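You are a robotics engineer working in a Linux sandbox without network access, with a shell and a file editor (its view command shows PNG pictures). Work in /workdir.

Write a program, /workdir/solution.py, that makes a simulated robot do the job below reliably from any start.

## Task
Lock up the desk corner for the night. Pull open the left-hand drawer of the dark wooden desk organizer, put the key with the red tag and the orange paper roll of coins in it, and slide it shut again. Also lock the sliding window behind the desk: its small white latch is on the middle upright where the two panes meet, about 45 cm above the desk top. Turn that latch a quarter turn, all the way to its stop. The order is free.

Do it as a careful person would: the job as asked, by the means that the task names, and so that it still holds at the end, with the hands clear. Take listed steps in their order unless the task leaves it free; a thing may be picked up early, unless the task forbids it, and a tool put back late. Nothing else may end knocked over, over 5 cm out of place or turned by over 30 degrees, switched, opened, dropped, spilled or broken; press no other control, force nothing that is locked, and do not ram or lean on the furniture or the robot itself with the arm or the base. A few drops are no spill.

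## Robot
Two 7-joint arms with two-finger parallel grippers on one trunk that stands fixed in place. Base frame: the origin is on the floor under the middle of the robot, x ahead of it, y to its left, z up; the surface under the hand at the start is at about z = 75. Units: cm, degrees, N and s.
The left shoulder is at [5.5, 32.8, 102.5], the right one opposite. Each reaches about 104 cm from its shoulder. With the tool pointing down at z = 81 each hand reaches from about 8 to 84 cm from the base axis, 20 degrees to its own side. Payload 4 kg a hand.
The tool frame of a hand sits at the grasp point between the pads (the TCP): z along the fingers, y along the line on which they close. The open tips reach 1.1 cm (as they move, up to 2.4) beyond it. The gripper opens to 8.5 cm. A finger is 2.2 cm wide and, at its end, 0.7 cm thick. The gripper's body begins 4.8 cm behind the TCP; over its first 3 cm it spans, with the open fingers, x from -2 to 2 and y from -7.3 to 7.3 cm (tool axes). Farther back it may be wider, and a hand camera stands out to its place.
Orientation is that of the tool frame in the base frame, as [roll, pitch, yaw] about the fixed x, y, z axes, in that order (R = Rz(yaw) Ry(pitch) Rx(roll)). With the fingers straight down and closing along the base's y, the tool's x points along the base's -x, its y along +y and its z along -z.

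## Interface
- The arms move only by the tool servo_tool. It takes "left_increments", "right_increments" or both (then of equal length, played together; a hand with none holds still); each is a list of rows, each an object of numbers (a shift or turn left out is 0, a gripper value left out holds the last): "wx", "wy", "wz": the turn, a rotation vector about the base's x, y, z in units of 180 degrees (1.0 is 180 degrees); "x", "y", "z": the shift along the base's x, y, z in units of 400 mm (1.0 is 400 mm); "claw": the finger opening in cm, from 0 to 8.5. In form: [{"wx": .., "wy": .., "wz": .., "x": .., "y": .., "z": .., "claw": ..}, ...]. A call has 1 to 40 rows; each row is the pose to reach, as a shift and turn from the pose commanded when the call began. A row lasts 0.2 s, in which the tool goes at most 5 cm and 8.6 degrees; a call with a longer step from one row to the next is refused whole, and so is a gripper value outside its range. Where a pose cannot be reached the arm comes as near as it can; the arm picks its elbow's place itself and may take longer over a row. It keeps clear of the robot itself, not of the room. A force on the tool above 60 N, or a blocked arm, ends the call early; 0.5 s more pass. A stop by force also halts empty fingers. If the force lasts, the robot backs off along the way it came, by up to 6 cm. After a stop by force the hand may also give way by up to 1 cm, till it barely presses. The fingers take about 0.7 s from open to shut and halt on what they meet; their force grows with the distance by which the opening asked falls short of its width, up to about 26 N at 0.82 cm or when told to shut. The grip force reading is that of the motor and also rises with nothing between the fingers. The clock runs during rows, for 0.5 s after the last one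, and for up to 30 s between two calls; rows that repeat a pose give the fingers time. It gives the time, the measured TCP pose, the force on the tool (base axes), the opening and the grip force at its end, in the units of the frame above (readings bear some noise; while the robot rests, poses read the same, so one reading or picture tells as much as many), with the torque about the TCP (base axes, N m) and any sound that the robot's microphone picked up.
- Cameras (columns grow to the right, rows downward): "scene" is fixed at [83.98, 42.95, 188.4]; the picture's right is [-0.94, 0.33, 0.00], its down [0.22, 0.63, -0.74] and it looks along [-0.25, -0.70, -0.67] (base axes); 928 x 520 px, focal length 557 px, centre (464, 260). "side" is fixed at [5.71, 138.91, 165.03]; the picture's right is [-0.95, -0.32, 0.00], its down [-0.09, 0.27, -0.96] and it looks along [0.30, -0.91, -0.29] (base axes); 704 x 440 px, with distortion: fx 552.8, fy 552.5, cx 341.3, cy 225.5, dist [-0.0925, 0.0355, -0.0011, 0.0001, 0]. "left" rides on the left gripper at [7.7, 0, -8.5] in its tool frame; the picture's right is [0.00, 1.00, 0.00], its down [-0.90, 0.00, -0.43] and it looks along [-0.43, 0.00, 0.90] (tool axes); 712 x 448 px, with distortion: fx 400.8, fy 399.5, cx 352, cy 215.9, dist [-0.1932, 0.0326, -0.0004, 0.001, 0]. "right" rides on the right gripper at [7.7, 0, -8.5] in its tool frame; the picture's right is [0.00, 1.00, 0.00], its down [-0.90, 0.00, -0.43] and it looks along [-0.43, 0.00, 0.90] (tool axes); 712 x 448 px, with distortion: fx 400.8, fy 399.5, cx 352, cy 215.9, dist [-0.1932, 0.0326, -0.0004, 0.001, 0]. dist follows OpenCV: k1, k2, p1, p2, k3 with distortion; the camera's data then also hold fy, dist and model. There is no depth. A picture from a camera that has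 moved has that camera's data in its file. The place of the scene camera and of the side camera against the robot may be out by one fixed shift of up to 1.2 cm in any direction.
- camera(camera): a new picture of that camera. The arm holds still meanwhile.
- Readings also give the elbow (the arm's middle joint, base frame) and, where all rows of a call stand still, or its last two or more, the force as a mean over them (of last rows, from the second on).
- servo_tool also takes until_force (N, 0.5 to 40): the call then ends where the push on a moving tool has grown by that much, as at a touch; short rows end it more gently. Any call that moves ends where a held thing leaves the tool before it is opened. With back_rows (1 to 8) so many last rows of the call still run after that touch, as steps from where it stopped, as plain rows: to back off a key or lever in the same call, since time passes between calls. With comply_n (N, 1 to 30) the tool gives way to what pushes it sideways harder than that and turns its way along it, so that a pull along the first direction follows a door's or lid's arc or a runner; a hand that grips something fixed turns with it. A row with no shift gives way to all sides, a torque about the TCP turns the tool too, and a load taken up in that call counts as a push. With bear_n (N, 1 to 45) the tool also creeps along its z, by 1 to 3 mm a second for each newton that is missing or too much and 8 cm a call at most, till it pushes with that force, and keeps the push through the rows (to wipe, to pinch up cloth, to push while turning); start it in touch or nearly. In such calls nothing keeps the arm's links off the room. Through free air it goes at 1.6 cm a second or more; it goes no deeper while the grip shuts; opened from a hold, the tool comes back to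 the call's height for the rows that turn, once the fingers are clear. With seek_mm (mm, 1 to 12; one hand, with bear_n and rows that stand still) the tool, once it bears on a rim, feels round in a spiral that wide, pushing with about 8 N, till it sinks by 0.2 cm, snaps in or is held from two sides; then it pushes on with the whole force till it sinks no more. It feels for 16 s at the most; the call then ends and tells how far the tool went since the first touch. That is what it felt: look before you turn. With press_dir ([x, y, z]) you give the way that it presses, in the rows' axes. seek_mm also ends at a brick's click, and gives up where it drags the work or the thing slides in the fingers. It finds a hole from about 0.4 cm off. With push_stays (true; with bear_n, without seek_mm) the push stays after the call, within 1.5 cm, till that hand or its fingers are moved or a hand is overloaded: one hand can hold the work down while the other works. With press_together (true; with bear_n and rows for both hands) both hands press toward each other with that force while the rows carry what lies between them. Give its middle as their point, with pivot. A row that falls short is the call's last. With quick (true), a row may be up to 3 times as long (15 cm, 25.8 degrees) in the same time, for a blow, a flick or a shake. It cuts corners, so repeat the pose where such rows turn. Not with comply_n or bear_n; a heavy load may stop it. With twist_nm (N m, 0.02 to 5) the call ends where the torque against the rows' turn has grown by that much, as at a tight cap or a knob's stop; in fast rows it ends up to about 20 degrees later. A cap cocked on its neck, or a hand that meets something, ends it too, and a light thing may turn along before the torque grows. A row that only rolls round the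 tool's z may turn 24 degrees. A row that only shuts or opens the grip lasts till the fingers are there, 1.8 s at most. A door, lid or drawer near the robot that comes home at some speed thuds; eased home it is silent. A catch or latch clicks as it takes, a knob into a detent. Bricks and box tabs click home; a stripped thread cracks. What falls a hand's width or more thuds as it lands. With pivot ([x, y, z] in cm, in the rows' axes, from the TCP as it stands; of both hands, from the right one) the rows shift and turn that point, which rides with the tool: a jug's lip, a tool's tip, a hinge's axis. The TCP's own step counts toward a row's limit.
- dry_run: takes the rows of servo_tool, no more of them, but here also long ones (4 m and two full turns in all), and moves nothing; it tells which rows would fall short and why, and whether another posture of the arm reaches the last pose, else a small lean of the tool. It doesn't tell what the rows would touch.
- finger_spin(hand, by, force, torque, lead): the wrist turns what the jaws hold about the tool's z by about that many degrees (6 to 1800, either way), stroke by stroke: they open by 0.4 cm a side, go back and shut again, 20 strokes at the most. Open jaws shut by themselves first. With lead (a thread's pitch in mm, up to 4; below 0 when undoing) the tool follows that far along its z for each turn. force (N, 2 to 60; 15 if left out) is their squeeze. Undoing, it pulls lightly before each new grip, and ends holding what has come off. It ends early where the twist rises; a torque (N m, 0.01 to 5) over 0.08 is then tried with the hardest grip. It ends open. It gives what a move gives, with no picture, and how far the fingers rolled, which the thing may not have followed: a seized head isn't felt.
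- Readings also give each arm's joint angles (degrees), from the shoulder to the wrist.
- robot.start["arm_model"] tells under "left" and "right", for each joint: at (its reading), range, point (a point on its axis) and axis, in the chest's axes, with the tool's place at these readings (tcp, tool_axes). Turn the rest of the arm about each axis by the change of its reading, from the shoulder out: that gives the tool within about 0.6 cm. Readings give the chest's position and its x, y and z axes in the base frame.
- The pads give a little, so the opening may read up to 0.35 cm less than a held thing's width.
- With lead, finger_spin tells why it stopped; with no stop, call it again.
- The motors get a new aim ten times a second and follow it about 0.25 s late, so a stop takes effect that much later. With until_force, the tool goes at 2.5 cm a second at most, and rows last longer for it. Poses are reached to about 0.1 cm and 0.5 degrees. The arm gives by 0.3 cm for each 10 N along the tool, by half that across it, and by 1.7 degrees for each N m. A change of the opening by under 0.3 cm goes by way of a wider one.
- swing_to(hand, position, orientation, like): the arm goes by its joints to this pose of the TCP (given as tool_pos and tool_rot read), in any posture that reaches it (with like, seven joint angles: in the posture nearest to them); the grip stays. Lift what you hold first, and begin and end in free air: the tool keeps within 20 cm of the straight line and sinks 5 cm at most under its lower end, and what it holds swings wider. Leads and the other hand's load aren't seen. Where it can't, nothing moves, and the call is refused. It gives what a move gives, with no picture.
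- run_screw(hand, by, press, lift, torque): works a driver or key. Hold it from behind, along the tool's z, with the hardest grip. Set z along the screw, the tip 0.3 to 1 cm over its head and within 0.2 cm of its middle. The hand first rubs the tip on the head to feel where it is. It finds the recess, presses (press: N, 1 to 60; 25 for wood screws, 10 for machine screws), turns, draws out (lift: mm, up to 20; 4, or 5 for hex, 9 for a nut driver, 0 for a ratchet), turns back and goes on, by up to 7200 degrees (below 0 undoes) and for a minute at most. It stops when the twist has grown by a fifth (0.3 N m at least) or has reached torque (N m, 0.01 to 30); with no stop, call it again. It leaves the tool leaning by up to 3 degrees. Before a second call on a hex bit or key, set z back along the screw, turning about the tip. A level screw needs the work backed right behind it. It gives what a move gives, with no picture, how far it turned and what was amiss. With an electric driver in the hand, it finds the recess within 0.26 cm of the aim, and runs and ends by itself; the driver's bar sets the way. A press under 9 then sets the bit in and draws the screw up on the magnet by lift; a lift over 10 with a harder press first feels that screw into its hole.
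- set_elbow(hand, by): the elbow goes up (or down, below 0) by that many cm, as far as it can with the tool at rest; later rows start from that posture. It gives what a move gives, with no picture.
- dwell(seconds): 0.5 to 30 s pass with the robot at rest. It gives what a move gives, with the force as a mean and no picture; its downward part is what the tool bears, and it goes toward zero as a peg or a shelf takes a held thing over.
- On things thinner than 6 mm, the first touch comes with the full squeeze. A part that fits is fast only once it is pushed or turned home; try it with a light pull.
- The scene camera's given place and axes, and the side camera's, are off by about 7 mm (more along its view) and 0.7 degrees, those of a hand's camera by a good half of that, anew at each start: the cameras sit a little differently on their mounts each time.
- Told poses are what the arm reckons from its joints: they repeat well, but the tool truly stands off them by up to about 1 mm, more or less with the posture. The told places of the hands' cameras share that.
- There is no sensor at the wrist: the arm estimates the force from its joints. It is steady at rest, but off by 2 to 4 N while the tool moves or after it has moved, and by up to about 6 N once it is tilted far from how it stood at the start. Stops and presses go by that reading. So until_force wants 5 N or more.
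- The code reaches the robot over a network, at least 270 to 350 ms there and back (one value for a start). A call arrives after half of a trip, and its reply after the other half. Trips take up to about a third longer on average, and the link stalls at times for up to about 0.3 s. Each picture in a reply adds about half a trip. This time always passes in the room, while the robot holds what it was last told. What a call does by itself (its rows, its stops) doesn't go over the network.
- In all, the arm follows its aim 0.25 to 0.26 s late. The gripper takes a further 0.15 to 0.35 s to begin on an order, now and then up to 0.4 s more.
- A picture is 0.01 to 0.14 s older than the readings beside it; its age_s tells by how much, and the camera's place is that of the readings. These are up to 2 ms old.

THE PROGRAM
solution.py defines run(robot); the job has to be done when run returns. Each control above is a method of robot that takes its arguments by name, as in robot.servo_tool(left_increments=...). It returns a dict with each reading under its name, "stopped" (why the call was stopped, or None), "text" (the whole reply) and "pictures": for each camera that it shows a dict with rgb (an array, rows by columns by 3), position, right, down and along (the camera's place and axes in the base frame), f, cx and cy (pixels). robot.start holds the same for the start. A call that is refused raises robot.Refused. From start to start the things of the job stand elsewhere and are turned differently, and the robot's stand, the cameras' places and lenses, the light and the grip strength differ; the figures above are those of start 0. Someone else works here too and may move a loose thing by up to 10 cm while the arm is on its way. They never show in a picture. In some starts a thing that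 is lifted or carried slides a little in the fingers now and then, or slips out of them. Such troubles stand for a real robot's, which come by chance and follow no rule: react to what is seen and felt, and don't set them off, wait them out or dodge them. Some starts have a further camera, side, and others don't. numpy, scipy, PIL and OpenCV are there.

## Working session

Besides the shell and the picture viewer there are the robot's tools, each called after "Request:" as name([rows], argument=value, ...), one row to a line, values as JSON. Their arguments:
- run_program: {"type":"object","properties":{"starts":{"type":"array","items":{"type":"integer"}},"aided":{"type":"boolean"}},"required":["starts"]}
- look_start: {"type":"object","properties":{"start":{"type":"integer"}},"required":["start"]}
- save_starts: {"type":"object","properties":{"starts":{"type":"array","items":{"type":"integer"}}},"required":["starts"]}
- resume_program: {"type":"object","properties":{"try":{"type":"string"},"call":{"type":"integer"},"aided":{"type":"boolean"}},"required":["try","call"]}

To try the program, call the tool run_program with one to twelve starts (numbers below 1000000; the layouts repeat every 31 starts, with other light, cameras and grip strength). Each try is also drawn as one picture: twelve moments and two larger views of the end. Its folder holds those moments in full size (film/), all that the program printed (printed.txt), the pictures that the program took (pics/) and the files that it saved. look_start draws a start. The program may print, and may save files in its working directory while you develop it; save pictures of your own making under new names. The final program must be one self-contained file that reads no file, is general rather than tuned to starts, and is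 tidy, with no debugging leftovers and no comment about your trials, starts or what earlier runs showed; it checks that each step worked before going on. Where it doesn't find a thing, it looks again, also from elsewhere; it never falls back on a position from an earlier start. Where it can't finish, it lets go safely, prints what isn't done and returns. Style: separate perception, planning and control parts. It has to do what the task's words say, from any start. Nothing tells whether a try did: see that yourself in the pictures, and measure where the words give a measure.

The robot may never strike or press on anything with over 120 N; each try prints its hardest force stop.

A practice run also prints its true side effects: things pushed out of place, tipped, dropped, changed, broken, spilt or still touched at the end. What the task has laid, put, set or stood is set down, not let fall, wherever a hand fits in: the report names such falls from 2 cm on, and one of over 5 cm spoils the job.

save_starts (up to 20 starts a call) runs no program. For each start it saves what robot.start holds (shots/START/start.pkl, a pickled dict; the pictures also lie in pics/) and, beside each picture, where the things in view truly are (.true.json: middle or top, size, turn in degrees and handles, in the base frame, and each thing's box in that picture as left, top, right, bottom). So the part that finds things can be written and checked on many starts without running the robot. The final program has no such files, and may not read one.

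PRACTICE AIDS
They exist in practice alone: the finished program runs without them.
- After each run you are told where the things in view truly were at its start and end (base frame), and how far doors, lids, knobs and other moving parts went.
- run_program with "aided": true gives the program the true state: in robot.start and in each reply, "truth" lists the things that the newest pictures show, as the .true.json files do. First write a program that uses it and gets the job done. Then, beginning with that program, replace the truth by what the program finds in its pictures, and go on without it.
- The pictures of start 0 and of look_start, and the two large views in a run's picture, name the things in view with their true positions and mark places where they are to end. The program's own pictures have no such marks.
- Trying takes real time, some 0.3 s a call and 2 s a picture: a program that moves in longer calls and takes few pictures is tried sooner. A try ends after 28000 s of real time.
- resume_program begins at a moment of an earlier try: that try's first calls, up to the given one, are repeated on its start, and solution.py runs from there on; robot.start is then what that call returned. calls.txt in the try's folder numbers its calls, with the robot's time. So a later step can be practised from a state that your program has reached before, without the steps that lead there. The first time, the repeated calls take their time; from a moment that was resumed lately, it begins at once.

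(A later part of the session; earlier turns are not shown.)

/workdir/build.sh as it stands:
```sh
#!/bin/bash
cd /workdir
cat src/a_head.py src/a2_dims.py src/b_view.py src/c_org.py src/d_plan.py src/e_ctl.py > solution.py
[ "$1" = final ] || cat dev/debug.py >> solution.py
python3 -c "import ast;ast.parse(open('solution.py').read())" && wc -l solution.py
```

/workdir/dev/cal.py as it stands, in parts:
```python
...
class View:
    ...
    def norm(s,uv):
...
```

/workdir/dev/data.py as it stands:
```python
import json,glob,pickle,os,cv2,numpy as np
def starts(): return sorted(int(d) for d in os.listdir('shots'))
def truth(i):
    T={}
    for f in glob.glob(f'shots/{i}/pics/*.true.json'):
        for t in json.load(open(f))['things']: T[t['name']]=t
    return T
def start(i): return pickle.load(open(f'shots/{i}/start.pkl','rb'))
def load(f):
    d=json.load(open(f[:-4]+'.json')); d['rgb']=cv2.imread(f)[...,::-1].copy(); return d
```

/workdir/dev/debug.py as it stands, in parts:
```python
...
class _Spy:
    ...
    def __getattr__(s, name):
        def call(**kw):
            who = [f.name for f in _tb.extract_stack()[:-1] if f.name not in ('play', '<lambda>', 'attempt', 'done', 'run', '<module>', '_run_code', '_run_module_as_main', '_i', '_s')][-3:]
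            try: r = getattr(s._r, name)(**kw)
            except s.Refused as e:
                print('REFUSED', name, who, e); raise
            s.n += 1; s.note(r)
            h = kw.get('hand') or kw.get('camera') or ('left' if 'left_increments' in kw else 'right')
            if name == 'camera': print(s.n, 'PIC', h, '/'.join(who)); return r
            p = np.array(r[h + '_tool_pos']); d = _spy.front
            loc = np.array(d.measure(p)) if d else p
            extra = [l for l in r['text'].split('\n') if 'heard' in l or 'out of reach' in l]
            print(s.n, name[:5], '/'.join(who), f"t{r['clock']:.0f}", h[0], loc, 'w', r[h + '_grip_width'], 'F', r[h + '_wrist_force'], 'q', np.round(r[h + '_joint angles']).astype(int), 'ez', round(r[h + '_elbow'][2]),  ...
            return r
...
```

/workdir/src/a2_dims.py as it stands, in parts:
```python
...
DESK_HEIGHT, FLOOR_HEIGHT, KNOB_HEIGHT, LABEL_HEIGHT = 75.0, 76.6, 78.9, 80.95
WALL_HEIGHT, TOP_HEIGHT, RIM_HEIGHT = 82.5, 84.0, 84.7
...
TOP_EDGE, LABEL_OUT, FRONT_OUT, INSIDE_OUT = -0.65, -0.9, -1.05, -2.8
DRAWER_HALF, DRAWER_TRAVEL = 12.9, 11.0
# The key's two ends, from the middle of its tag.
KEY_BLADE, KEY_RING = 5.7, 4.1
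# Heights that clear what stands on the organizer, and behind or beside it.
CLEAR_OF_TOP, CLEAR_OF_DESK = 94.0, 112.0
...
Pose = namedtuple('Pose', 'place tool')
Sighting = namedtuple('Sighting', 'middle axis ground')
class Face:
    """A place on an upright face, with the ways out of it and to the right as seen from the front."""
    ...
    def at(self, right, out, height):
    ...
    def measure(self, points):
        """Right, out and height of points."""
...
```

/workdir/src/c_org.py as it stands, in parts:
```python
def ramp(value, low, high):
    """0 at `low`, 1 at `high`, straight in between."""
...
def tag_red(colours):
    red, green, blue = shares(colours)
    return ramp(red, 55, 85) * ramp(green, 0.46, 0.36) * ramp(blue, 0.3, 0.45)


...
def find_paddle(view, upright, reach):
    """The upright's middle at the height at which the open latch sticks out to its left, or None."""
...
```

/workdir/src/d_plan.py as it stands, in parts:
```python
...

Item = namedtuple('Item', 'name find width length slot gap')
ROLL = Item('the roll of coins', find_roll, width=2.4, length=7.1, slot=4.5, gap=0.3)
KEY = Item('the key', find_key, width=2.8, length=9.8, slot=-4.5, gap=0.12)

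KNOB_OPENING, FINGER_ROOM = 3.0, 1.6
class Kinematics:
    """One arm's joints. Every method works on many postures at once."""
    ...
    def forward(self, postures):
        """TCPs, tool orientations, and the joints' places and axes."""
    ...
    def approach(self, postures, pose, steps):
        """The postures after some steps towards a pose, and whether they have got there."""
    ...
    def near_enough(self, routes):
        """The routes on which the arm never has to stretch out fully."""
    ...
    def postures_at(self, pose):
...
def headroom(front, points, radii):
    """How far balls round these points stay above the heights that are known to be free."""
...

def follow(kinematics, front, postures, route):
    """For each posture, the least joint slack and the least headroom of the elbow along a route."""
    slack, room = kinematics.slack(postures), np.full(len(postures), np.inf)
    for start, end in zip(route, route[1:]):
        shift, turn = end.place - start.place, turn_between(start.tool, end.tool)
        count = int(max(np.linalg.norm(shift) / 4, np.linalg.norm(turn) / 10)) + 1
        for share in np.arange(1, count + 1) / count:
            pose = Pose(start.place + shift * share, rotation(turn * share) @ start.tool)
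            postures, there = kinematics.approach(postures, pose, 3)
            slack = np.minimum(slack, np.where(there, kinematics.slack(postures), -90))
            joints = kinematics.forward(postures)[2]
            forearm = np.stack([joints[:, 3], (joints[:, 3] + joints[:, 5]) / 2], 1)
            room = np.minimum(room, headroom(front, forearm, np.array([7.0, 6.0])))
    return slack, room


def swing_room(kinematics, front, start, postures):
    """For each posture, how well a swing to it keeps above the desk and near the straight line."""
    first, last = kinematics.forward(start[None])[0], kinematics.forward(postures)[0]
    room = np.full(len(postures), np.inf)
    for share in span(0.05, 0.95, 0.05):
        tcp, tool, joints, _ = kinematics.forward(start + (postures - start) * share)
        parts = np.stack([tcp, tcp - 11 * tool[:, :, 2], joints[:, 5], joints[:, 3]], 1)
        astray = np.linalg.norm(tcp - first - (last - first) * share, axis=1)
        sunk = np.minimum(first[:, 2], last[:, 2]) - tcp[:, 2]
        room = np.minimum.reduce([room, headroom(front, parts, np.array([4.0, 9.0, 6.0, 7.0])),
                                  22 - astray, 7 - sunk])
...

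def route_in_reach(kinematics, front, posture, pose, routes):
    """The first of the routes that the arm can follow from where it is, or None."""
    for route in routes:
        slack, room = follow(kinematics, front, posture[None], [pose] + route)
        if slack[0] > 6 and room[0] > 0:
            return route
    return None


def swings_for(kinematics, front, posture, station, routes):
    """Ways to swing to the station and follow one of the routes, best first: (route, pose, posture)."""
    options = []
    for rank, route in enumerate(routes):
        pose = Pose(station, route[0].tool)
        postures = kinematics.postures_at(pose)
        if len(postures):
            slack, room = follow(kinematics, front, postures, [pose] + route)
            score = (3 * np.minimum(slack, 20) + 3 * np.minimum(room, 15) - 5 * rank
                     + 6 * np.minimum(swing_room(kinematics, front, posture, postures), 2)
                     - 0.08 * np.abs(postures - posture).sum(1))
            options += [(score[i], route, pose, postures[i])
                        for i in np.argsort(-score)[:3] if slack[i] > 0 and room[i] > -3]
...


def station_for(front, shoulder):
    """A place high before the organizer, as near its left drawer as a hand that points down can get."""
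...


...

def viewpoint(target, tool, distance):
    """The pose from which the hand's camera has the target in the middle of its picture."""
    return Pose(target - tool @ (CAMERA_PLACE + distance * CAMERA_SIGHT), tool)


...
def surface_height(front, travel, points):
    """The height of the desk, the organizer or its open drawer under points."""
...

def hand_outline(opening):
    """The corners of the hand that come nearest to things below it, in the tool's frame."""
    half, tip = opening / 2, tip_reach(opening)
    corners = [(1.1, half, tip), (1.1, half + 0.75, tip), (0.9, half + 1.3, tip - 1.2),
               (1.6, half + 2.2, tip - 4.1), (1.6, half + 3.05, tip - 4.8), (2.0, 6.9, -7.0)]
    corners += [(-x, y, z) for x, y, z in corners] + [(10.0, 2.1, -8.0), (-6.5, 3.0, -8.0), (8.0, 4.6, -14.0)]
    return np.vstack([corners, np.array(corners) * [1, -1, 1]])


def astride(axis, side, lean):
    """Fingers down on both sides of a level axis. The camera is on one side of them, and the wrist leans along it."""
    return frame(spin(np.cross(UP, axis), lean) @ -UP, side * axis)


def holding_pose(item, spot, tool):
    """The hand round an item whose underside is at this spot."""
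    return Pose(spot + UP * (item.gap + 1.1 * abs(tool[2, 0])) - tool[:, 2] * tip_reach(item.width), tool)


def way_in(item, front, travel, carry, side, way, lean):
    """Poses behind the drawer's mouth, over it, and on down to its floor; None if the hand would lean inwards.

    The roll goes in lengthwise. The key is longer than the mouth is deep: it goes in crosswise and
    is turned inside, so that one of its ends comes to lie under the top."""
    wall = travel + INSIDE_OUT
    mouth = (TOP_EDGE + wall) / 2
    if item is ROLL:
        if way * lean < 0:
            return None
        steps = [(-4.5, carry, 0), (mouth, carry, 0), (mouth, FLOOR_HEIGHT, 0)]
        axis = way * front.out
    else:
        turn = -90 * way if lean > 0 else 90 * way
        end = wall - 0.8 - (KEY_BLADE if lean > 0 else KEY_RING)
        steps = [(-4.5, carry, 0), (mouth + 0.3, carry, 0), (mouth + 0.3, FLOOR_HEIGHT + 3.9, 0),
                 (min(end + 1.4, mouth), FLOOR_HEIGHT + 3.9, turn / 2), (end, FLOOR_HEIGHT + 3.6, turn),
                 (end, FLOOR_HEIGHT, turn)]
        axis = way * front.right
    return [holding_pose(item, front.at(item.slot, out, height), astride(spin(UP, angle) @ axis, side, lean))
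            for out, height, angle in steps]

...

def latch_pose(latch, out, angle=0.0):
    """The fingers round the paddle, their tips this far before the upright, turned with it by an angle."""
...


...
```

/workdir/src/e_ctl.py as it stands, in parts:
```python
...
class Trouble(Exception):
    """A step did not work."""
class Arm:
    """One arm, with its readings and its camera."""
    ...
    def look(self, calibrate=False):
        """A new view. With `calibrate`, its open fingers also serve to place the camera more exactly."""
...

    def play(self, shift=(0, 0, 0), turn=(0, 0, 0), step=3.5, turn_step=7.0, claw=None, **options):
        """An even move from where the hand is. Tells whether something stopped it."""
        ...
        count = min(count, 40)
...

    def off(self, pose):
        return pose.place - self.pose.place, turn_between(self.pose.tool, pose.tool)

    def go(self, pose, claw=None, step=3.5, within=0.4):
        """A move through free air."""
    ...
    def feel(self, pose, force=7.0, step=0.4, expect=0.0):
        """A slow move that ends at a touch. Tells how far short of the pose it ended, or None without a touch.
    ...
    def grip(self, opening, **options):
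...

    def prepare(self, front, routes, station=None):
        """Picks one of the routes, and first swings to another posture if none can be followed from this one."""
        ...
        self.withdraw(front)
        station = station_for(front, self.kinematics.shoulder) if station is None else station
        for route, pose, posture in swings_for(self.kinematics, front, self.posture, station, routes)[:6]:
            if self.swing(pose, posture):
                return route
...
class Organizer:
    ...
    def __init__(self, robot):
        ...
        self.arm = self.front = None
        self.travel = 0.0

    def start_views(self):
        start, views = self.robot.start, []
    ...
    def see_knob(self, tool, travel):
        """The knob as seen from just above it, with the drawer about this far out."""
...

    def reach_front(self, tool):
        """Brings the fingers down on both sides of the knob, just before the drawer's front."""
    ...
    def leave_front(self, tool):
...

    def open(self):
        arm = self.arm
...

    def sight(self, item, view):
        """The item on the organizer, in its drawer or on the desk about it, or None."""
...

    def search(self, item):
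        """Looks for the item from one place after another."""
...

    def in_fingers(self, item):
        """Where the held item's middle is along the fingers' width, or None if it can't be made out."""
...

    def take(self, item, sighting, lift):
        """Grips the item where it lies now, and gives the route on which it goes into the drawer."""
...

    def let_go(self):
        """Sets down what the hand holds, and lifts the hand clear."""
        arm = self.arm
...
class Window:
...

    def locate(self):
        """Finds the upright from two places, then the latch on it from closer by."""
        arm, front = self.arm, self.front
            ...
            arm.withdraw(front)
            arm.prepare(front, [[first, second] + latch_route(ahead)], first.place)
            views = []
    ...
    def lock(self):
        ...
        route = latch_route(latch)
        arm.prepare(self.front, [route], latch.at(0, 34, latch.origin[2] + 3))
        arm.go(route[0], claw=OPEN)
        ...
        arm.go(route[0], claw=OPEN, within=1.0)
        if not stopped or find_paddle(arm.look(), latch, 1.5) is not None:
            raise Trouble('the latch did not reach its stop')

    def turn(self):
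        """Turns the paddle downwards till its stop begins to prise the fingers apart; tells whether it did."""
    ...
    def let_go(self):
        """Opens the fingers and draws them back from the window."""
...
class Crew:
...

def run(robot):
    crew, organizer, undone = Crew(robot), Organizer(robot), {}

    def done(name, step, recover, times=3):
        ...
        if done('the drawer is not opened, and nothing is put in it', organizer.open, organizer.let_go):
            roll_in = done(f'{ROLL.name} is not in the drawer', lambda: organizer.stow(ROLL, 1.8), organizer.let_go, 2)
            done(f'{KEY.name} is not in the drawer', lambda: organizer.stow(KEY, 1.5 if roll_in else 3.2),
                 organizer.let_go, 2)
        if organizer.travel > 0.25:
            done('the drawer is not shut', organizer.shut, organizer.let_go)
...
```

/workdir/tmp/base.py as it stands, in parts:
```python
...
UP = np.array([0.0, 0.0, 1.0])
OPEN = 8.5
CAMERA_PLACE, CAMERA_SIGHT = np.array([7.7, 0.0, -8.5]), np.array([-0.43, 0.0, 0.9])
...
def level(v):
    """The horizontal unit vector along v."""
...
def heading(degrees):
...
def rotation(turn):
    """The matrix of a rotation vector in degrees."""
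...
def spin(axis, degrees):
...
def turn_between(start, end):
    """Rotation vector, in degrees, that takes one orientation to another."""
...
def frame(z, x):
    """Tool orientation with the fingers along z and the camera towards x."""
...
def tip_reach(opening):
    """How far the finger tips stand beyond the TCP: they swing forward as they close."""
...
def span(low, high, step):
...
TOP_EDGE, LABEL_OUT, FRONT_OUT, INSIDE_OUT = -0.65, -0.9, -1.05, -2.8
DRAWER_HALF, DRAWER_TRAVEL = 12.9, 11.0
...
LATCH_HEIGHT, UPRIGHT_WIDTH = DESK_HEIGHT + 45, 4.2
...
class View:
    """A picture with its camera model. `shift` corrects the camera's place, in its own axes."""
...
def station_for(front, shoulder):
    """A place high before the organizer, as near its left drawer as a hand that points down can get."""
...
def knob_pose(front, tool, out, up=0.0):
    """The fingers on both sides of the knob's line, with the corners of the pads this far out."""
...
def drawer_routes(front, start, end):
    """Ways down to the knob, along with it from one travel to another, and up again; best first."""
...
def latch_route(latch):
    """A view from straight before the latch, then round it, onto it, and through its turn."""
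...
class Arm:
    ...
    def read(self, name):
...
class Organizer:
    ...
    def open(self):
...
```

View /workdir/tmp/m1.png

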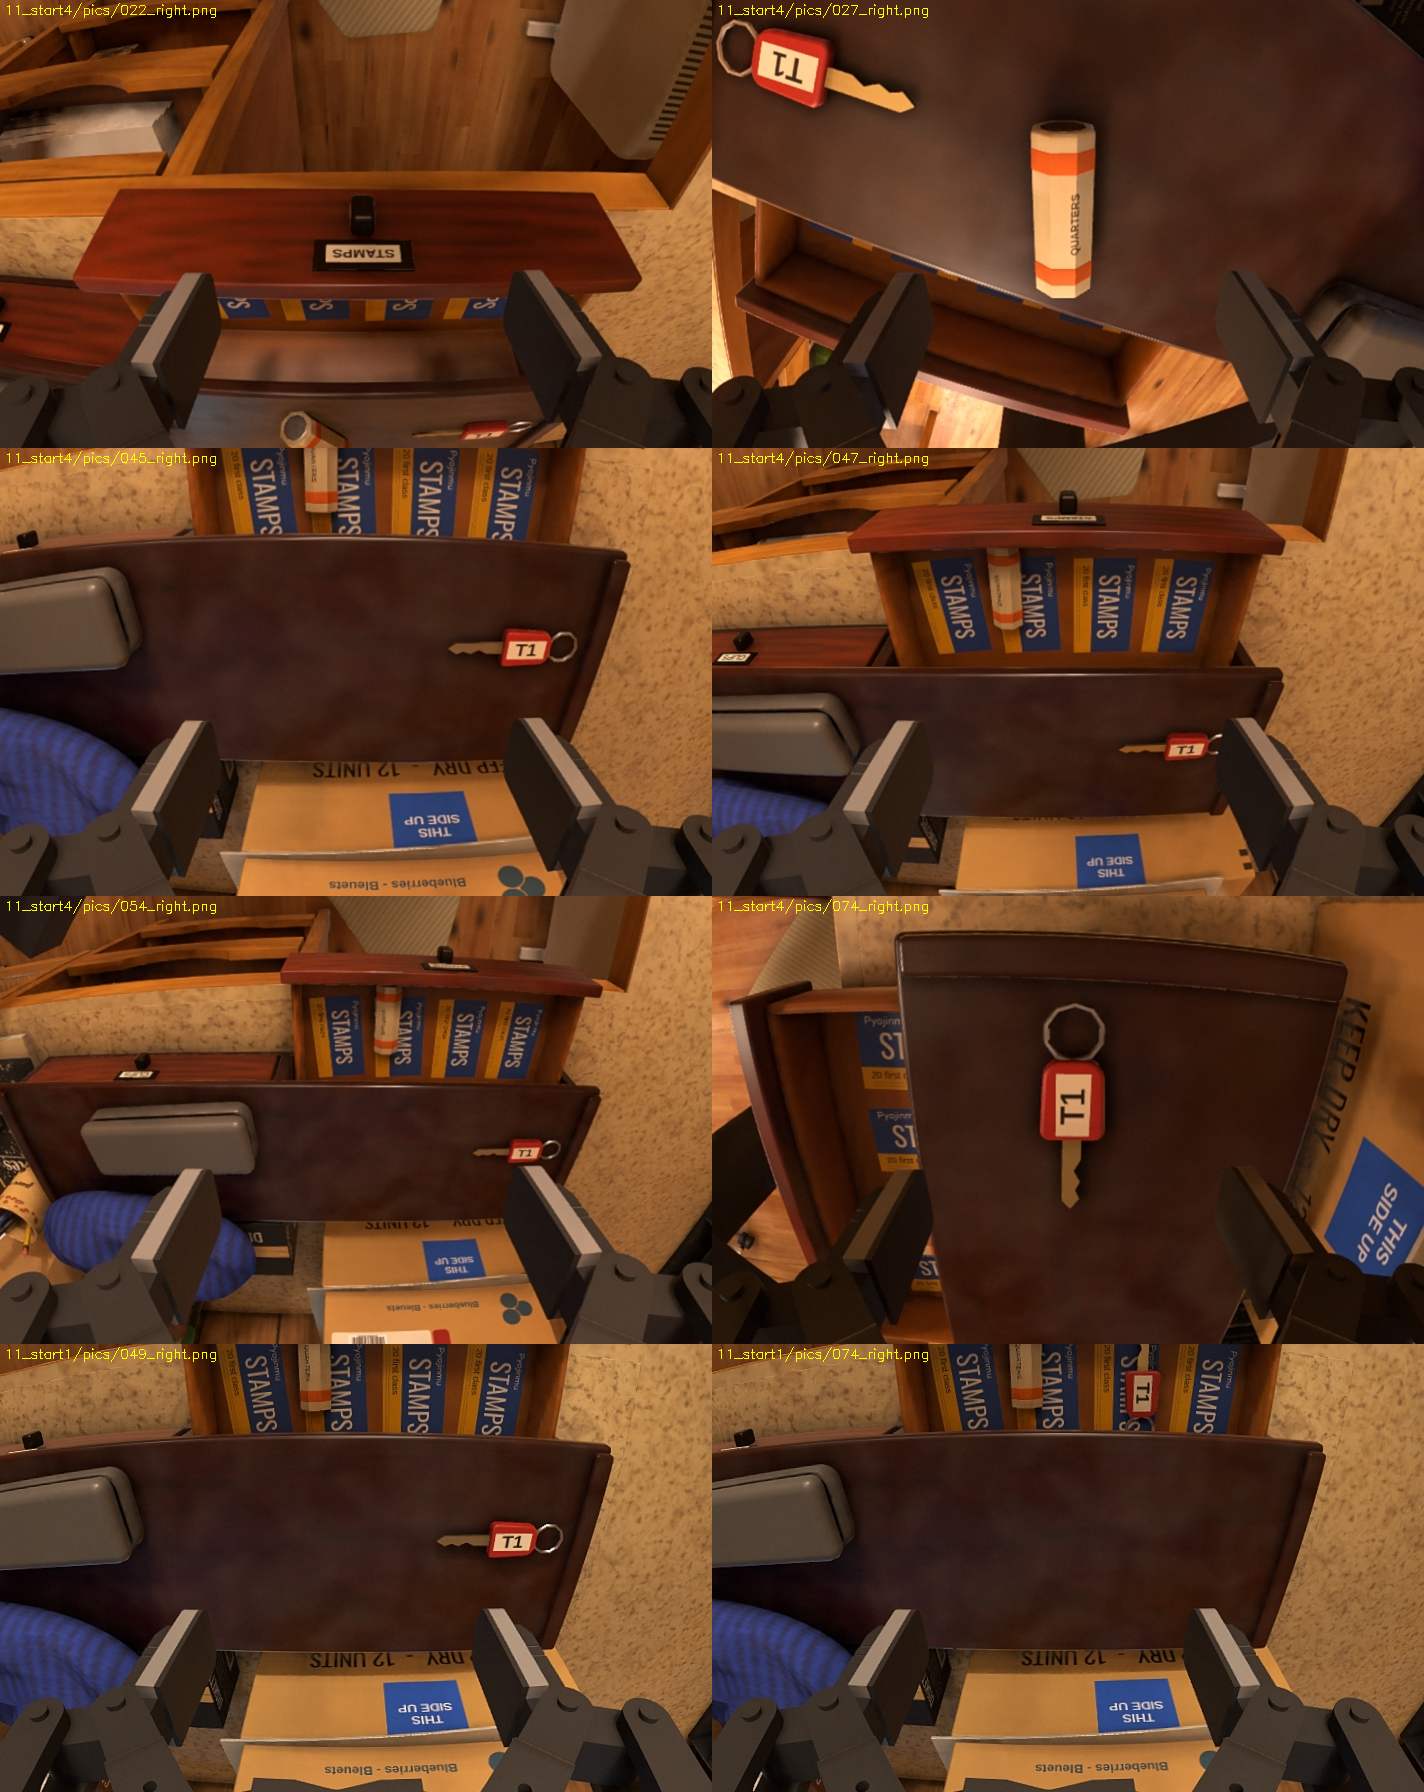

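```bash
cd /workdir && cp -r src tmp/src_v1 && python3 - <<'EOF'
import re
def sub(path, old, new, count=1):
    s=open(path).read()
    assert old in s, (path, old[:60])
    open(path,'w').write(s.replace(old,new,count))

# ---------- geometry
sub('src/a2_dims.py', """# The key's two ends, from the middle of its tag.
KEY_BLADE, KEY_RING = 5.7, 4.1
""", "")
s=open('src/a2_dims.py').read()
s+='''

def waypoints(poses, step, turn_step):
    """Evenly spaced poses on the straight legs that lead on from the first pose."""
    points = []
    for start, end in zip(poses, poses[1:]):
        shift, turn = end.place - start.place, turn_between(start.tool, end.tool)
        count = int(max(np.linalg.norm(shift) / step, np.linalg.norm(turn) / turn_step)) + 1
        points += [Pose(start.place + shift * share, rotation(turn * share) @ start.tool)
                   for share in np.arange(1, count + 1) / count]
    return points


def off_line(points, start, end):
    """How far points are from the straight stretch between two places."""
    line = end - start
    share = np.sum((points - start) * line, -1) / (np.sum(line * line, -1) + 1e-9)
    return np.linalg.norm(points - start - np.clip(share, 0, 1)[..., None] * line, axis=-1)
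'''
open('src/a2_dims.py','w').write(s)

# ---------- planning
sub('src/d_plan.py', """Item = namedtuple('Item', 'name find width length slot gap')
ROLL = Item('the roll of coins', find_roll, width=2.4, length=7.1, slot=4.5, gap=0.3)
KEY = Item('the key', find_key, width=2.8, length=9.8, slot=-4.5, gap=0.12)
""", """# `ahead` and `behind` are an item's ends along its axis; `gap` is how far over its underside the finger tips stay.
Item = namedtuple('Item', 'name find width height ahead behind gap')
ROLL = Item('the roll of coins', find_roll, width=2.4, height=2.5, ahead=3.55, behind=3.55, gap=0.25)
KEY = Item('the key', find_key, width=2.8, height=0.8, ahead=5.7, behind=4.1, gap=0.03)
ITEMS = (ROLL, KEY)
""")
s=open('src/d_plan.py').read()
a=s.index('def follow(kinematics'); b=s.index('def route_in_reach')
s=s[:a]+'''def follow(kinematics, front, postures, route):
    """For each posture, the least joint slack and the least headroom of the elbow along a route."""
    slack, room = kinematics.slack(postures), np.full(len(postures), np.inf)
    for pose in waypoints(route, 4.0, 10.0):
        postures, there = kinematics.approach(postures, pose, 3)
        slack = np.minimum(slack, np.where(there, kinematics.slack(postures), -90))
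        joints = kinematics.forward(postures)[2]
        forearm = np.stack([joints[:, 3], (joints[:, 3] + joints[:, 5]) / 2], 1)
        room = np.minimum(room, headroom(front, forearm, np.array([7.0, 6.0])))
    return slack, room


def swing_margins(kinematics, front, start, postures):
    """For a swing to each posture, the arm's least headroom, and how well the hand keeps to the straight line."""
    first, last = kinematics.forward(start[None])[0], kinematics.forward(postures)[0]
    room, line = np.full((2, len(postures)), np.inf)
    for share in span(0.05, 0.95, 0.05):
        tcp, tool, joints, _ = kinematics.forward(start + (postures - start) * share)
        parts = np.stack([tcp, tcp - 11 * tool[:, :, 2], joints[:, 5], joints[:, 3]], 1)
        room = np.minimum(room, headroom(front, parts, np.array([4.0, 9.0, 6.0, 7.0])))
        sunk = np.minimum(first[:, 2], last[:, 2]) - tcp[:, 2]
        line = np.minimum.reduce([line, 20 - off_line(tcp, first, last), 5 - sunk])
    return room, line


'''+s[b:]
a=s.index('def swings_for('); b=s.index('def station_for')
s=s[:a]+'''def swings_for(kinematics, front, posture, stations, routes):
    """Ways to swing to one of the stations and follow one of the routes, best first: (route, pose, posture)."""
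    options = []
    for station, (rank, route) in product(stations, enumerate(routes)):
        pose = Pose(station, route[0].tool)
        postures = kinematics.postures_at(pose)
        if not len(postures):
            continue
        slack, room = follow(kinematics, front, postures, [pose] + route)
        swing_room, line = swing_margins(kinematics, front, posture, postures)
        score = (3 * np.minimum(slack, 20) + 8 * np.minimum(slack, 8) + 3 * np.minimum(room, 15)
                 + 8 * np.minimum(swing_room, 2) + 4 * np.minimum(line, 1)
                 - 5 * rank - 0.08 * np.abs(postures - posture).sum(1))
        usable = [i for i in np.argsort(-score) if slack[i] > 0 and min(room[i], swing_room[i]) > -4]
        options += [(score[i], route, pose, postures[i]) for i in usable[:12:3]]
    return [option[1:] for option in sorted(options, key=lambda option: -option[0])]


'''+s[b:]
sub_old='''def viewpoint(target, tool, distance):
    """The pose from which the hand's camera has the target in the middle of its picture."""
    return Pose(target - tool @ (CAMERA_PLACE + distance * CAMERA_SIGHT), tool)
'''
assert sub_old in s
s=s.replace(sub_old, sub_old+'''

def lookouts(front):
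    """Places from which to look over the top and into the open drawer, each as a choice of one-pose routes."""
    cameras = ((3, 6.5, 112, -5), (3, 5.5, 109, 5), (0, 7, 105, -8), (13, 3, 110, 0), (-6, 8, 108, 10),
               (8, 18, 118, 5))
    return [[[Pose(front.at(right, out, height) - tool @ CAMERA_PLACE, tool)]
             for tool in (leaning(front, tilt, bank) for bank in (0, 10, -10))]
            for right, out, height, tilt in cameras]
''')
a=s.index('def hand_outline('); b=s.index('def latch_pose')
s=s[:a]+'''def hand_outline(opening):
    """Points on the edges of the hand that come nearest to things below it, in the tool's frame."""
    half, tip = opening / 2, tip_reach(opening)
    finger = np.array([(1.1, half, tip), (1.1, half + 0.75, tip), (0.9, half + 1.3, tip - 1.2),
                       (1.6, half + 2.2, tip - 4.1), (1.6, half + 3.05, tip - 4.8), (2.0, 6.9, -7.0)])
    finger = np.linspace(finger[:-1], finger[1:], 6).reshape(-1, 3)
    half_hand = np.vstack([finger, finger * [-1, 1, 1], [(10.0, 2.1, -8.0), (-6.5, 3.0, -8.0), (8.0, 4.6, -14.0)]])
    return np.vstack([half_hand, half_hand * [1, -1, 1]])


def hand_fits(front, travel, poses, opening):
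    """Whether the hand stays off the organizer in all these poses."""
    points = np.array([place + hand_outline(opening) @ tool.T for place, tool in poses])
    return (surface_height(front, travel, points) < points[..., 2] + 0.25).all()


def astride(axis, side, lean):
    """Fingers down on both sides of a level axis. The camera is on one side of them, and the wrist leans along it."""
    return frame(spin(np.cross(UP, axis), lean) @ -UP, side * axis)


def holding_pose(item, spot, tool):
    """The hand round an item whose underside is at this spot."""
    return Pose(spot + UP * (item.gap + 1.1 * abs(tool[2, 0])) - tool[:, 2] * tip_reach(item.width), tool)


def spine(item, sighting):
    """Points along an item from end to end."""
    return sighting.middle + np.linspace(-item.behind, item.ahead, 9)[:, None] * sighting.axis


def slot_and_height(item, seen, front):
    """How far to the right the item goes into the drawer, and the height at which it is carried there.

    It takes the nearest free place, and stays low, so that it would hardly fall if it slipped."""
    start, height = seen[item].middle, TOP_HEIGHT + 0.6
    slots = span(-6.5, 6.5, 0.5)
    cost = np.abs(slots - front.measure(start)[0])
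    others = {other: spine(other, seen[other]) for other in seen if other is not item}
    for other, points in others.items():
        if seen[other].ground == FLOOR_HEIGHT:
            cost += 20 * np.maximum(6.5 - np.abs(slots[:, None] - front.measure(points)[0]).min(1), 0)
    slot = slots[cost.argmin()]
    for other, points in others.items():
        passing = off_line(points, start, front.at(slot, TOP_EDGE - 2, start[2])).min()
        if seen[other].ground == TOP_HEIGHT and passing < item.ahead + other.width / 2 + 1:
            height += other.height
    return slot, height + (RIM_HEIGHT - TOP_HEIGHT) * (seen[item].ground < TOP_HEIGHT)


def way_in(item, travel, carry, way, outward):
    """The item's way into the drawer as (out, height, heading); the heading counts from the drawer's right.

    It goes crosswise over the top's edge and straight down into the mouth. Inside it is turned lengthwise,
    so that the fingers have room to open; the key is longer than the mouth, and one end goes under the top."""
    wall = travel + INSIDE_OUT
    mouth, inside = (TOP_EDGE + wall) / 2, FLOOR_HEIGHT + 3.7
    end = min(wall - 0.8 - (item.ahead if outward > 0 else item.behind), mouth)
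    crosswise, turn = 90 - 90 * way, -90 * way * outward
    return [(TOP_EDGE - 3.4, carry, crosswise), (TOP_EDGE + 2.6, TOP_HEIGHT + 0.5, crosswise),
            (mouth + 0.3, inside, crosswise), (min(end + 1.4, mouth + 0.2), inside, crosswise + turn / 2),
            (end, inside - 0.3, crosswise + turn), (end, FLOOR_HEIGHT, crosswise + turn)]


def stow_routes(item, seen, front, travel):
    """Ways to take an item and lay it in the drawer, best first.

    A route is: above the item, at it, lifted, and then its way in. The hand leans where it must to reach."""
    middle, axis, ground = seen[item]
    slot, carry = slot_and_height(item, seen, front)
    options = []
    for side, way, outward, lean in product((1, -1), (1, -1), (1, -1), (0, 14, 21, 28)):
        tool = astride(axis, side, outward * lean)
        above, grasp, lifted = (holding_pose(item, middle * [1, 1, 0] + UP * height, tool)
                                for height in (max(ground, TOP_HEIGHT) + 5, ground, carry))
        rest = [holding_pose(item, front.at(slot, out, height),
                             astride(spin(UP, angle) @ front.right, side, outward * lean))
                for out, height, angle in way_in(item, travel, carry, way, outward)]
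        if (hand_fits(front, travel, [grasp, rest[-1]], item.width + FINGER_ROOM)
                and hand_fits(front, travel, waypoints(rest, 1.0, 15.0), item.width)):
            cost = (np.linalg.norm(turn_between(tool, rest[0].tool)) + 6 * lean
                    - 30 * (tool[:, 0] + rest[-1].tool[:, 0]) @ front.out + 10 * outward * (item.ahead - item.behind))
            options.append((cost, [above, grasp, lifted] + rest))
    return [route for _, route in sorted(options, key=lambda option: option[0])]


'''+s[b:]
open('src/d_plan.py','w').write(s)
EOF
cat > dev/t_key.py <<'EOF'
import sys,time; sys.path.insert(0,'.'); sys.path.insert(0,'dev')
from data import *
for f in ('a_head','a2_dims','b_view','c_org','d_plan'): exec(open(f'src/{f}.py').read())
np.set_printoptions(precision=2,suppress=True,linewidth=200)
def clearance(F,r,w):
    worst=9
    for pl,tl in waypoints(r[4:],0.2,3):
        pts=pl+hand_outline(w)@tl.T; rr,oo,zz=F.measure(pts)
        c1=np.maximum(oo-TOP_EDGE,zz-TOP_HEIGHT).min(); c2=np.maximum.reduce([8.1-oo,zz-WALL_HEIGHT,oo-9.9]).min()
        worst=min(worst,c1,c2)
    return round(worst,2)
for i in map(int,sys.argv[1:]):
    s=start(i); T=truth(i); d=T['stamp drawer']; F=Face(d['handles'][0],d['axis']); K=Kinematics(s,'right')
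    k=T['ignition key']; c=T['coin roll']
    seen={KEY:Sighting(np.array(k['centre'])-0.8*heading(k['yaw']-90),heading(k['yaw']-90),84.0),ROLL:Sighting(np.array(c['centre']),heading(c['yaw']),84.0)}
    fr=lambda v: np.array([v@F.right,v@F.out,v[2]])
    print(i,'shoulder',np.array(F.measure(K.shoulder)),'lookouts',[len(K.near_enough(l)) for l in lookouts(F)])
    for item in ITEMS:
        t0=time.time(); al=stow_routes(item,seen,F,10.9); routes=K.near_enough(al)
        print(' ',item.name,np.array(F.measure(seen[item].middle)),fr(seen[item].axis),slot_and_height(item,seen,F),len(al),len(routes),round(time.time()-t0,2))
        for r in routes[:4]:
            P=K.postures_at(r[0]); 
            sl,ro=follow(K,F,P,r) if len(P) else (np.array([-99]),np.array([-99]))
            j=np.argmax(np.minimum(sl,3*ro))
            print('     grasp x',fr(r[1].tool[:,0]),'entry',fr(r[3].tool[:,0]),'last',fr(r[-1].tool[:,0]),'clear',clearance(F,r,item.width),'slack',round(sl[j]),'room',round(ro[j]))
        sl=slot_and_height(item,seen,F)[0]
        seen[item]=Sighting(F.at(sl,3.7,77.8),F.out,FLOOR_HEIGHT)
EOF
python3 dev/t_key.py 1 2 3 4 5
```

```text
1 shoulder [ 53.07  27.56 102.48] lookouts [3, 3, 3, 3, 2, 3]
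  the roll of coins [12.4  -4.38 85.2 ] [ 0.09 -1.    0.  ] (np.float64(6.5), 84.6) 32 32 0.07
     grasp x [-0.09  1.    0.  ] entry [-1.  0.  0.] last [-0.  1.  0.] clear 0.7 slack 55 room 21
     grasp x [-0.09  1.    0.  ] entry [1. 0. 0.] last [-0.  1.  0.] clear 0.7 slack 35 room 18
     grasp x [ 0.09 -1.    0.  ] entry [ 1. -0.  0.] last [0. 1. 0.] clear 0.7 slack 28 room 19
     grasp x [-0.09  1.    0.  ] entry [-1.  0.  0.] last [-0. -1.  0.] clear 0.7 slack 54 room 21
  the key [-10.14  -7.57  84.4 ] [ 1.   -0.03  0.  ] (np.float64(-6.5), 84.6) 32 6 0.07
     grasp x [ 0.97 -0.03 -0.24] entry [ 0.97 -0.   -0.24] last [ 0.    0.97 -0.24] clear 0.49 slack 41 room 19
     grasp x [ 0.93 -0.03 -0.36] entry [ 0.93  0.   -0.36] last [ 0.    0.93 -0.36] clear 0.49 slack 48 room 16
     grasp x [-0.97  0.03  0.24] entry [-0.97  0.    0.24] last [-0.   -0.97  0.24] clear 0.49 slack 45 room 19
     grasp x [ 0.88 -0.02 -0.47] entry [ 0.88 -0.   -0.47] last [ 0.    0.88 -0.47] clear 0.33 slack 48 room 15
2 shoulder [ 58.09  27.5  102.47] lookouts [2, 3, 2, 3, 1, 3]
  the roll of coins [ 9.64 -4.37 85.2 ] [ 0.54 -0.84  0.  ] (np.float64(6.5), 84.6) 32 28 0.07
     grasp x [-0.54  0.84  0.  ] entry [-1.  0.  0.] last [-0.  1.  0.] clear 0.7 slack 48 room 20
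     grasp x [ 0.54 -0.84  0.  ] entry [ 1. -0.  0.] last [0. 1. 0.] clear 0.7 slack 34 room 13
     grasp x [-0.54  0.84  0.  ] entry [-1.  0.  0.] last [-0. -1.  0.] clear 0.7 slack 48 room 19
     grasp x [-0.54  0.84  0.  ] entry [1. 0. 0.] last [-0.  1.  0.] clear 0.7 slack 31 room 16
  the key [-10.21  -7.49  84.4 ] [ 1.   -0.03  0.  ] (np.float64(-6.5), 84.6) 32 4 0.07
     grasp x [ 0.93 -0.03 -0.36] entry [ 0.93  0.   -0.36] last [ 0.    0.93 -0.36] clear 0.49 slack 42 room 19
     grasp x [ 0.88 -0.02 -0.47] entry [ 0.88 -0.   -0.47] last [ 0.    0.88 -0.47] clear 0.33 slack 45 room 19
     grasp x [-0.93  0.03  0.36] entry [-0.93 -0.    0.36] last [-0.   -0.93  0.36] clear 0.49 slack 42 room 18
     grasp x [-0.88  0.02  0.47] entry [-0.88  0.    0.47] last [-0.   -0.88  0.47] clear 0.33 slack 54 room 20
3 shoulder [ 23.26  27.58 102.48] lookouts [3, 3, 3, 3, 3, 3]
  the roll of coins [ 2.02 -5.96 85.2 ] [ 0.89 -0.47  0.  ] (np.float64(2.0), 84.6) 32 32 0.13
     grasp x [-0.89  0.47  0.  ] entry [-1.  0.  0.] last [-0.  1.  0.] clear 0.7 slack 17 room 14
     grasp x [ 0.89 -0.47  0.  ] entry [ 1. -0.  0.] last [0. 1. 0.] clear 0.7 slack 16 room 19
     grasp x [-0.89  0.47  0.  ] entry [-1.  0.  0.] last [-0. -1.  0.] clear 0.7 slack 16 room 18
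     grasp x [-0.86  0.45 -0.24] entry [-0.97 -0.   -0.24] last [-0.    0.97 -0.24] clear 0.71 slack 6 room 15
  the key [-10.23  -7.5   84.4 ] [ 1.   -0.03  0.  ] (np.float64(-6.5), 84.6) 32 32 0.07
     grasp x [-1.    0.03  0.  ] entry [-1.  0.  0.] last [-0.  1.  0.] clear 0.49 slack 28 room 13
     grasp x [ 1.   -0.03  0.  ] entry [ 1. -0.  0.] last [0. 1. 0.] clear 0.18 slack 29 room 21
     grasp x [ 1.   -0.03  0.  ] entry [ 1. -0.  0.] last [ 0. -1.  0.] clear 0.49 slack 28 room 14
     grasp x [-0.97  0.03 -0.24] entry [-0.97 -0.   -0.24] last [-0.    0.97 -0.24] clear 0.49 slack 20 room 15
4 shoulder [ 42.54  27.   102.48] lookouts [3, 3, 3, 3, 3, 3]
  the roll of coins [ 2.24 -5.86 85.2 ] [-0.4  -0.92  0.  ] (np.float64(2.0), 84.6) 30 30 0.06
     grasp x [0.4  0.92 0.  ] entry [1. 0. 0.] last [-0.  1.  0.] clear 0.7 slack 39 room 19
     grasp x [0.4  0.92 0.  ] entry [-1.  0.  0.] last [-0.  1.  0.] clear 0.7 slack 46 room 20
     grasp x [-0.4  -0.92  0.  ] entry [-1. -0.  0.] last [-0.  1.  0.] clear 0.7 slack 46 room 17
     grasp x [0.4  0.92 0.  ] entry [1. 0. 0.] last [ 0. -1.  0.] clear 0.7 slack 37 room 13
  the key [-10.14  -7.57  84.4 ] [ 1.   -0.03  0.  ] (np.float64(-6.5), 84.6) 32 18 0.07
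     grasp x [-1.    0.03  0.  ] entry [-1.  0.  0.] last [-0.  1.  0.] clear 0.49 slack 39 room 20
     grasp x [ 1.   -0.03  0.  ] entry [ 1. -0.  0.] last [0. 1. 0.] clear 0.18 slack 32 room 15
     grasp x [ 1.   -0.03  0.  ] entry [ 1. -0.  0.] last [ 0. -1.  0.] clear 0.49 slack 37 room 20
     grasp x [-1.    0.03  0.  ] entry [-1.  0.  0.] last [-0. -1.  0.] clear 0.18 slack 39 room 20
5 shoulder [ 53.06  27.57 102.46] lookouts [3, 3, 3, 3, 2, 3]
  the roll of coins [ 8.76 -7.82 85.2 ] [-1.   -0.09  0.  ] (np.float64(6.5), 84.6) 32 32 0.07
     grasp x [1.   0.09 0.  ] entry [1. 0. 0.] last [-0.  1.  0.] clear 0.7 slack 38 room 15
     grasp x [-1.   -0.09  0.  ] entry [-1. -0.  0.] last [-0.  1.  0.] clear 0.7 slack 50 room 21
     grasp x [1.   0.09 0.  ] entry [1. 0. 0.] last [ 0. -1.  0.] clear 0.7 slack 43 room 21
     grasp x [-1.   -0.09  0.  ] entry [-1. -0.  0.] last [ 0. -1.  0.] clear 0.7 slack 50 room 21
  the key [-10.14  -7.57  84.4 ] [ 1.   -0.03  0.  ] (np.float64(-6.5), 84.6) 32 6 0.06
     grasp x [ 0.97 -0.03 -0.24] entry [ 0.97 -0.   -0.24] last [ 0.    0.97 -0.24] clear 0.49 slack 41 room 19
     grasp x [ 0.93 -0.03 -0.36] entry [ 0.93  0.   -0.36] last [ 0.    0.93 -0.36] clear 0.49 slack 48 room 16
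     grasp x [-0.97  0.03  0.24] entry [-0.97  0.    0.24] last [-0.   -0.97  0.24] clear 0.49 slack 45 room 19
     grasp x [ 0.88 -0.02 -0.47] entry [ 0.88 -0.   -0.47] last [ 0.    0.88 -0.47] clear 0.33 slack 48 room 15
```

```bash
cd /workdir && python3 - <<'EOF'
def sub(path, old, new, count=1):
    s=open(path).read()
    assert old in s, (path, old[:60])
    open(path,'w').write(s.replace(old,new,count))
P='src/e_ctl.py'
s=open(P).read()
a=s.index('    def play(self'); b=s.index('    def off(self')
s=s[:a]+'''    def send(self, poses, claw=None, **options):
        """Moves through the poses, one to a row. Tells whether something stopped it."""
        rows = [dict(zip(('x', 'y', 'z', 'wx', 'wy', 'wz'), [*(shift / 40).tolist(), *(turn / 180).tolist()]))
                for shift, turn in map(self.off, poses)]
        if claw is not None:
            rows[0]['claw'] = min(float(claw), OPEN)
        try:
            self.reply = self.robot.servo_tool(**{f'{self.hand}_increments': rows}, **options)
        except self.robot.Refused as refusal:
            raise Trouble(f'a move was refused: {refusal}') from None
        if self.held and self.opening < 0.5 * self.held.width:
            name, self.held = self.held.name, None
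            raise Trouble(f'{name} slipped out of the fingers')
        return bool(self.reply['stopped'])

    def play(self, shift=(0, 0, 0), turn=(0, 0, 0), step=3.5, turn_step=7.0, **options):
        """An even move from where the hand is. Tells whether something stopped it."""
        goal = Pose(self.pose.place + shift, rotation(turn) @ self.pose.tool)
        return self.send(waypoints([self.pose, goal], max(step, np.linalg.norm(shift) / 39), turn_step), **options)

    def trace(self, poses):
        """One slow, unbroken move through a few poses close by; a pose that is given twice is a sharp corner."""
        rows = waypoints([self.pose] + poses, 1.0, 7.0)
        if self.send(rows[:40]):
            raise Trouble(f'the arm was stopped: {self.reply["stopped"]}')
        if len(rows) > 40 or np.linalg.norm(self.off(poses[-1])[0]) > 0.4:
            self.go(poses[-1], step=1.0)

'''+s[b:]
open(P,'w').write(s)

sub(P, '''    def prepare(self, front, routes, station=None):''', '''    def prepare(self, front, routes, stations=()):''')
sub(P, '''        station = station_for(front, self.kinematics.shoulder) if station is None else station
        for route, pose, posture in swings_for(self.kinematics, front, self.posture, station, routes)[:6]:
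''', '''        stations = [*stations, station_for(front, self.kinematics.shoulder)]
        for route, pose, posture in swings_for(self.kinematics, front, self.posture, stations, routes)[:8]:
''')
sub(P, '''        self.travel = 0.0

    def start_views''', '''        self.travel = self.sight_error = 0.0
        self.seen = {}

    def start_views''')
sub(P, '''    def reach_front(self, tool):''', '''    def see_travel(self, tool):
        self.travel = self.front.measure(self.see_knob(tool, self.travel).origin)[1] - self.sight_error

    def felt_travel(self, tool):
        """How far out the drawer is if the finger pads touch its front."""
        return (self.arm.pose.place - knob_pose(self.front, tool, FRONT_OUT).place) @ self.front.out

    def reach_front(self, tool):''')
s=open(P).read()
a=s.index('    def open(self):'); b=s.index('    def sight(self, item')
s=s[:a]+'''    def touch_front(self, tool):
        """Places the shut drawer's front exactly, by touching it with both finger pads."""
        if self.arm.feel(knob_pose(self.front, tool, FRONT_OUT - 1.0), force=6, step=0.15, expect=1.5) is None:
            raise Trouble("the drawer's front was not felt")
        self.sight_error = -np.clip(self.felt_travel(tool), -0.7, 0.4)
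        self.front = Face(self.front.origin - self.sight_error * self.front.out, self.front.out)

    def open(self):
        arm = self.arm
        tool = arm.prepare(self.front, drawer_routes(self.front, self.travel, DRAWER_TRAVEL))[0].tool
        if self.travel < 0.5:
            self.front, self.travel = self.see_knob(tool, 0.0), 0.0
        self.reach_front(tool)
        if self.travel == 0.0:
            self.touch_front(tool)
            arm.play(self.front.out * 0.25)
        else:
            arm.go(knob_pose(self.front, tool, self.travel + FRONT_OUT + 0.2), step=0.5)
        arm.grip(0.0, comply_n=6)
        if 0.7 < arm.opening < 1.7:
            start = arm.pose.place
            arm.play(self.front.out * (DRAWER_TRAVEL - 0.15 - self.travel), step=0.5, until_force=22)
            self.travel += (arm.pose.place - start) @ self.front.out
        self.leave_front(tool)
        self.see_travel(tool)
        if self.travel < DRAWER_TRAVEL - 0.7:
            raise Trouble('the drawer did not come out')

    def shut(self):
        arm, front = self.arm, self.front
        tool = arm.prepare(front, drawer_routes(front, self.travel, 0.0))[0].tool
        arm.go(knob_pose(front, tool, self.travel + 2, 7.0))
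        self.reach_front(tool)
        short = None
        if self.travel > 1.5:
            short = arm.feel(knob_pose(front, tool, FRONT_OUT + 1.0), force=16, step=0.5)
        if short is None:
            arm.feel(knob_pose(front, tool, FRONT_OUT - 0.5), force=9, step=0.08, expect=0.6)
        felt = self.travel = max(self.felt_travel(tool), 0.0)
        self.leave_front(tool)
        self.see_travel(tool)
        if max(felt, self.travel) > 0.3:
            self.travel = max(felt, self.travel)
            raise Trouble('the drawer did not go home')

'''+s[b:]
a=s.index('    def search(self, item):'); b=s.index('    def in_fingers')
s=s[:a]+'''    def spot(self, item):
        """Takes a new view and notes where both items lie; tells whether this one was in it."""
        view = self.arm.look()
        sightings = {each: self.sight(each, view) for each in ITEMS}
        self.seen.update({each: sighting for each, sighting in sightings.items() if sighting is not None})
        return sightings[item] is not None

    def lies_inside(self, item):
        """Looks for the item from one place after another, and tells whether it is in the drawer."""
        for routes in lookouts(self.front):
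            try:
                pose, = self.arm.prepare(self.front, routes)
                self.arm.go(pose, claw=OPEN, within=2.0)
            except Trouble:
                continue
            if self.spot(item):
                return self.seen[item].ground == FLOOR_HEIGHT
        raise Trouble(f'{item.name} is not to be seen')

'''+s[b:]
a=s.index('    def take(self, item'); b=s.index('    def let_go(self):\n        """Sets down')
s=s[:a]+'''    def hover(self, item):
        """Brings the hand over the item where it lies now, and gives the route on which it goes into the drawer."""
        arm = self.arm
        for _ in range(5):
            route = arm.prepare(self.front, stow_routes(item, self.seen, self.front, self.travel))
            distance, angle = map(np.linalg.norm, arm.off(route[0]))
            if distance < 1.0 and angle < 10:
                return route
            arm.go(route[0], claw=OPEN, step=2.5)
            if not self.spot(item) or self.seen[item].ground == FLOOR_HEIGHT:
                break
        raise Trouble(f'{item.name} is no longer where it was')

    def take(self, item, grasp):
        """Feels for the surface on both sides of the item, and grips it just above that."""
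        arm, opening = self.arm, item.width + FINGER_ROOM
        arm.go(Pose(grasp.place + UP * 3.2, grasp.tool), claw=opening, step=1.0, within=0.15)
        short = arm.feel(Pose(grasp.place - UP * (item.gap + 0.7), grasp.tool), force=6, step=0.2, expect=1.0)
        if short is None or short > 1.0:
            raise Trouble(f'the fingers did not come down beside {item.name}')
        arm.play(UP * (item.gap + 0.1 + tip_reach(item.width) - tip_reach(opening)))
        arm.grip(0.0)
        offset = self.in_fingers(item) if abs(arm.opening - item.width) < 0.6 else np.inf
        if offset is not None and abs(offset) > 1.0:
            arm.grip(opening)
            raise Trouble(f'the fingers missed the middle of {item.name}')
        arm.held = item

    def lay_in(self, item, route):
        """Carries the held item along its way, sets it down on the drawer's floor and lifts the hand out."""
        arm = self.arm
        lifted, ready, *rest = route
        arm.trace([lifted, lifted, ready])
        offset = self.in_fingers(item) or 0.0
        edge, inside, *turning, floor = [Pose(place - offset * level(tool[:, 0]), tool) for place, tool in rest]
        arm.trace([edge, edge, inside])
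        for pose in turning:
            if arm.feel(pose, force=8) is not None:
                raise Trouble(f'{item.name} caught on the drawer')
        short = arm.feel(Pose(floor.place - UP * 0.7, floor.tool), force=6, step=0.25, expect=1.4)
        if short is None or short > 3.0:
            raise Trouble(f'{item.name} did not come down on the floor of the drawer')
        arm.held = None
        arm.grip(item.width + 1.2)
        arm.go(Pose(floor.place + UP * 14, floor.tool), step=1.5, within=1.0)

    def stow(self, item):
        """Puts the item in the drawer and sees that it lies there."""
        for _ in range(4):
            if self.lies_inside(item):
                return
            try:
                _, grasp, *route = self.hover(item)
                self.take(item, grasp)
                self.lay_in(item, route)
            except Trouble as trouble:
                print(f'Trying again: {trouble}.')
                self.let_go()
        if not self.lies_inside(item):
            raise Trouble(f'{item.name} would not go in')

'''+s[b:]
open(P,'w').write(s)
sub(P, '''            arm.prepare(front, [[first, second] + latch_route(ahead)], first.place)''', '''            arm.prepare(front, [[first, second] + latch_route(ahead)], [first.place, self.station(middle)])''')
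sub(P, '''    def locate(self):
        """Finds the upright''', '''    def station(self, right):
        return self.front.at(right, -14, LATCH_HEIGHT + 10)

    def locate(self):
        """Finds the upright''')
sub(P, '''latch.at(0, 34, latch.origin[2] + 3))''', '''[latch.at(0, 34, latch.origin[2] + 3)])''')
sub(P, '''            roll_in = done(f'{ROLL.name} is not in the drawer', lambda: organizer.stow(ROLL, 1.8), organizer.let_go, 2)
            done(f'{KEY.name} is not in the drawer', lambda: organizer.stow(KEY, 1.5 if roll_in else 3.2),
                 organizer.let_go, 2)
''', '''            for item in ITEMS:
                done(f'{item.name} is not in the drawer', lambda: organizer.stow(item), organizer.let_go, 2)
''')
sub(P, '''        if not stopped or find_paddle(arm.look(), latch, 1.5) is not None:
            raise Trouble('the latch did not reach its stop')
''', '''        if not stopped or find_paddle(arm.look(), latch, 1.5) is not None:
            raise Trouble('the latch did not reach its stop')
        arm.play(latch.out * 14 + UP * 4)
''')
sub('src/c_org.py', '''    return ramp(red, 55, 85) * ramp(green, 0.46, 0.36) * ramp(blue, 0.3, 0.45)
''', '''    lit = ramp(red, 55, 85) * ramp(green, 0.46, 0.36)
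    shaded = ramp(red, 22, 34) * ramp(green, 0.33, 0.26)
    return np.maximum(lit, shaded) * ramp(blue, 0.3, 0.45)
''')
s=open('dev/debug.py').read()
s=s.replace('''def run(robot):
    global''','''_look = Arm.look
def _l(self, *a, **k):
    v = _look(self, *a, **k)
    import pickle
    w = View.__new__(View); d = dict(v.__dict__); d['rgb'] = v.rgb.astype(np.uint8); d['valid'] = v.valid.astype(np.uint8)
    pickle.dump(dict(view=d, pose=tuple(self.pose), opening=self.opening, held=self.held and self.held.name, truth=_spy.T, who=[f.name for f in _tb.extract_stack()[:-1]][-2:]), open(f'view{_spy.n:03d}.pkl', 'wb'))
    return v
Arm.look = _l
def run(robot):
    global''').replace("('play', '<lambda>'","('play', 'send', '_l', '<lambda>'")
open('dev/debug.py','w').write(s)
EOF
./build.sh
```

```text
1338 solution.py
```

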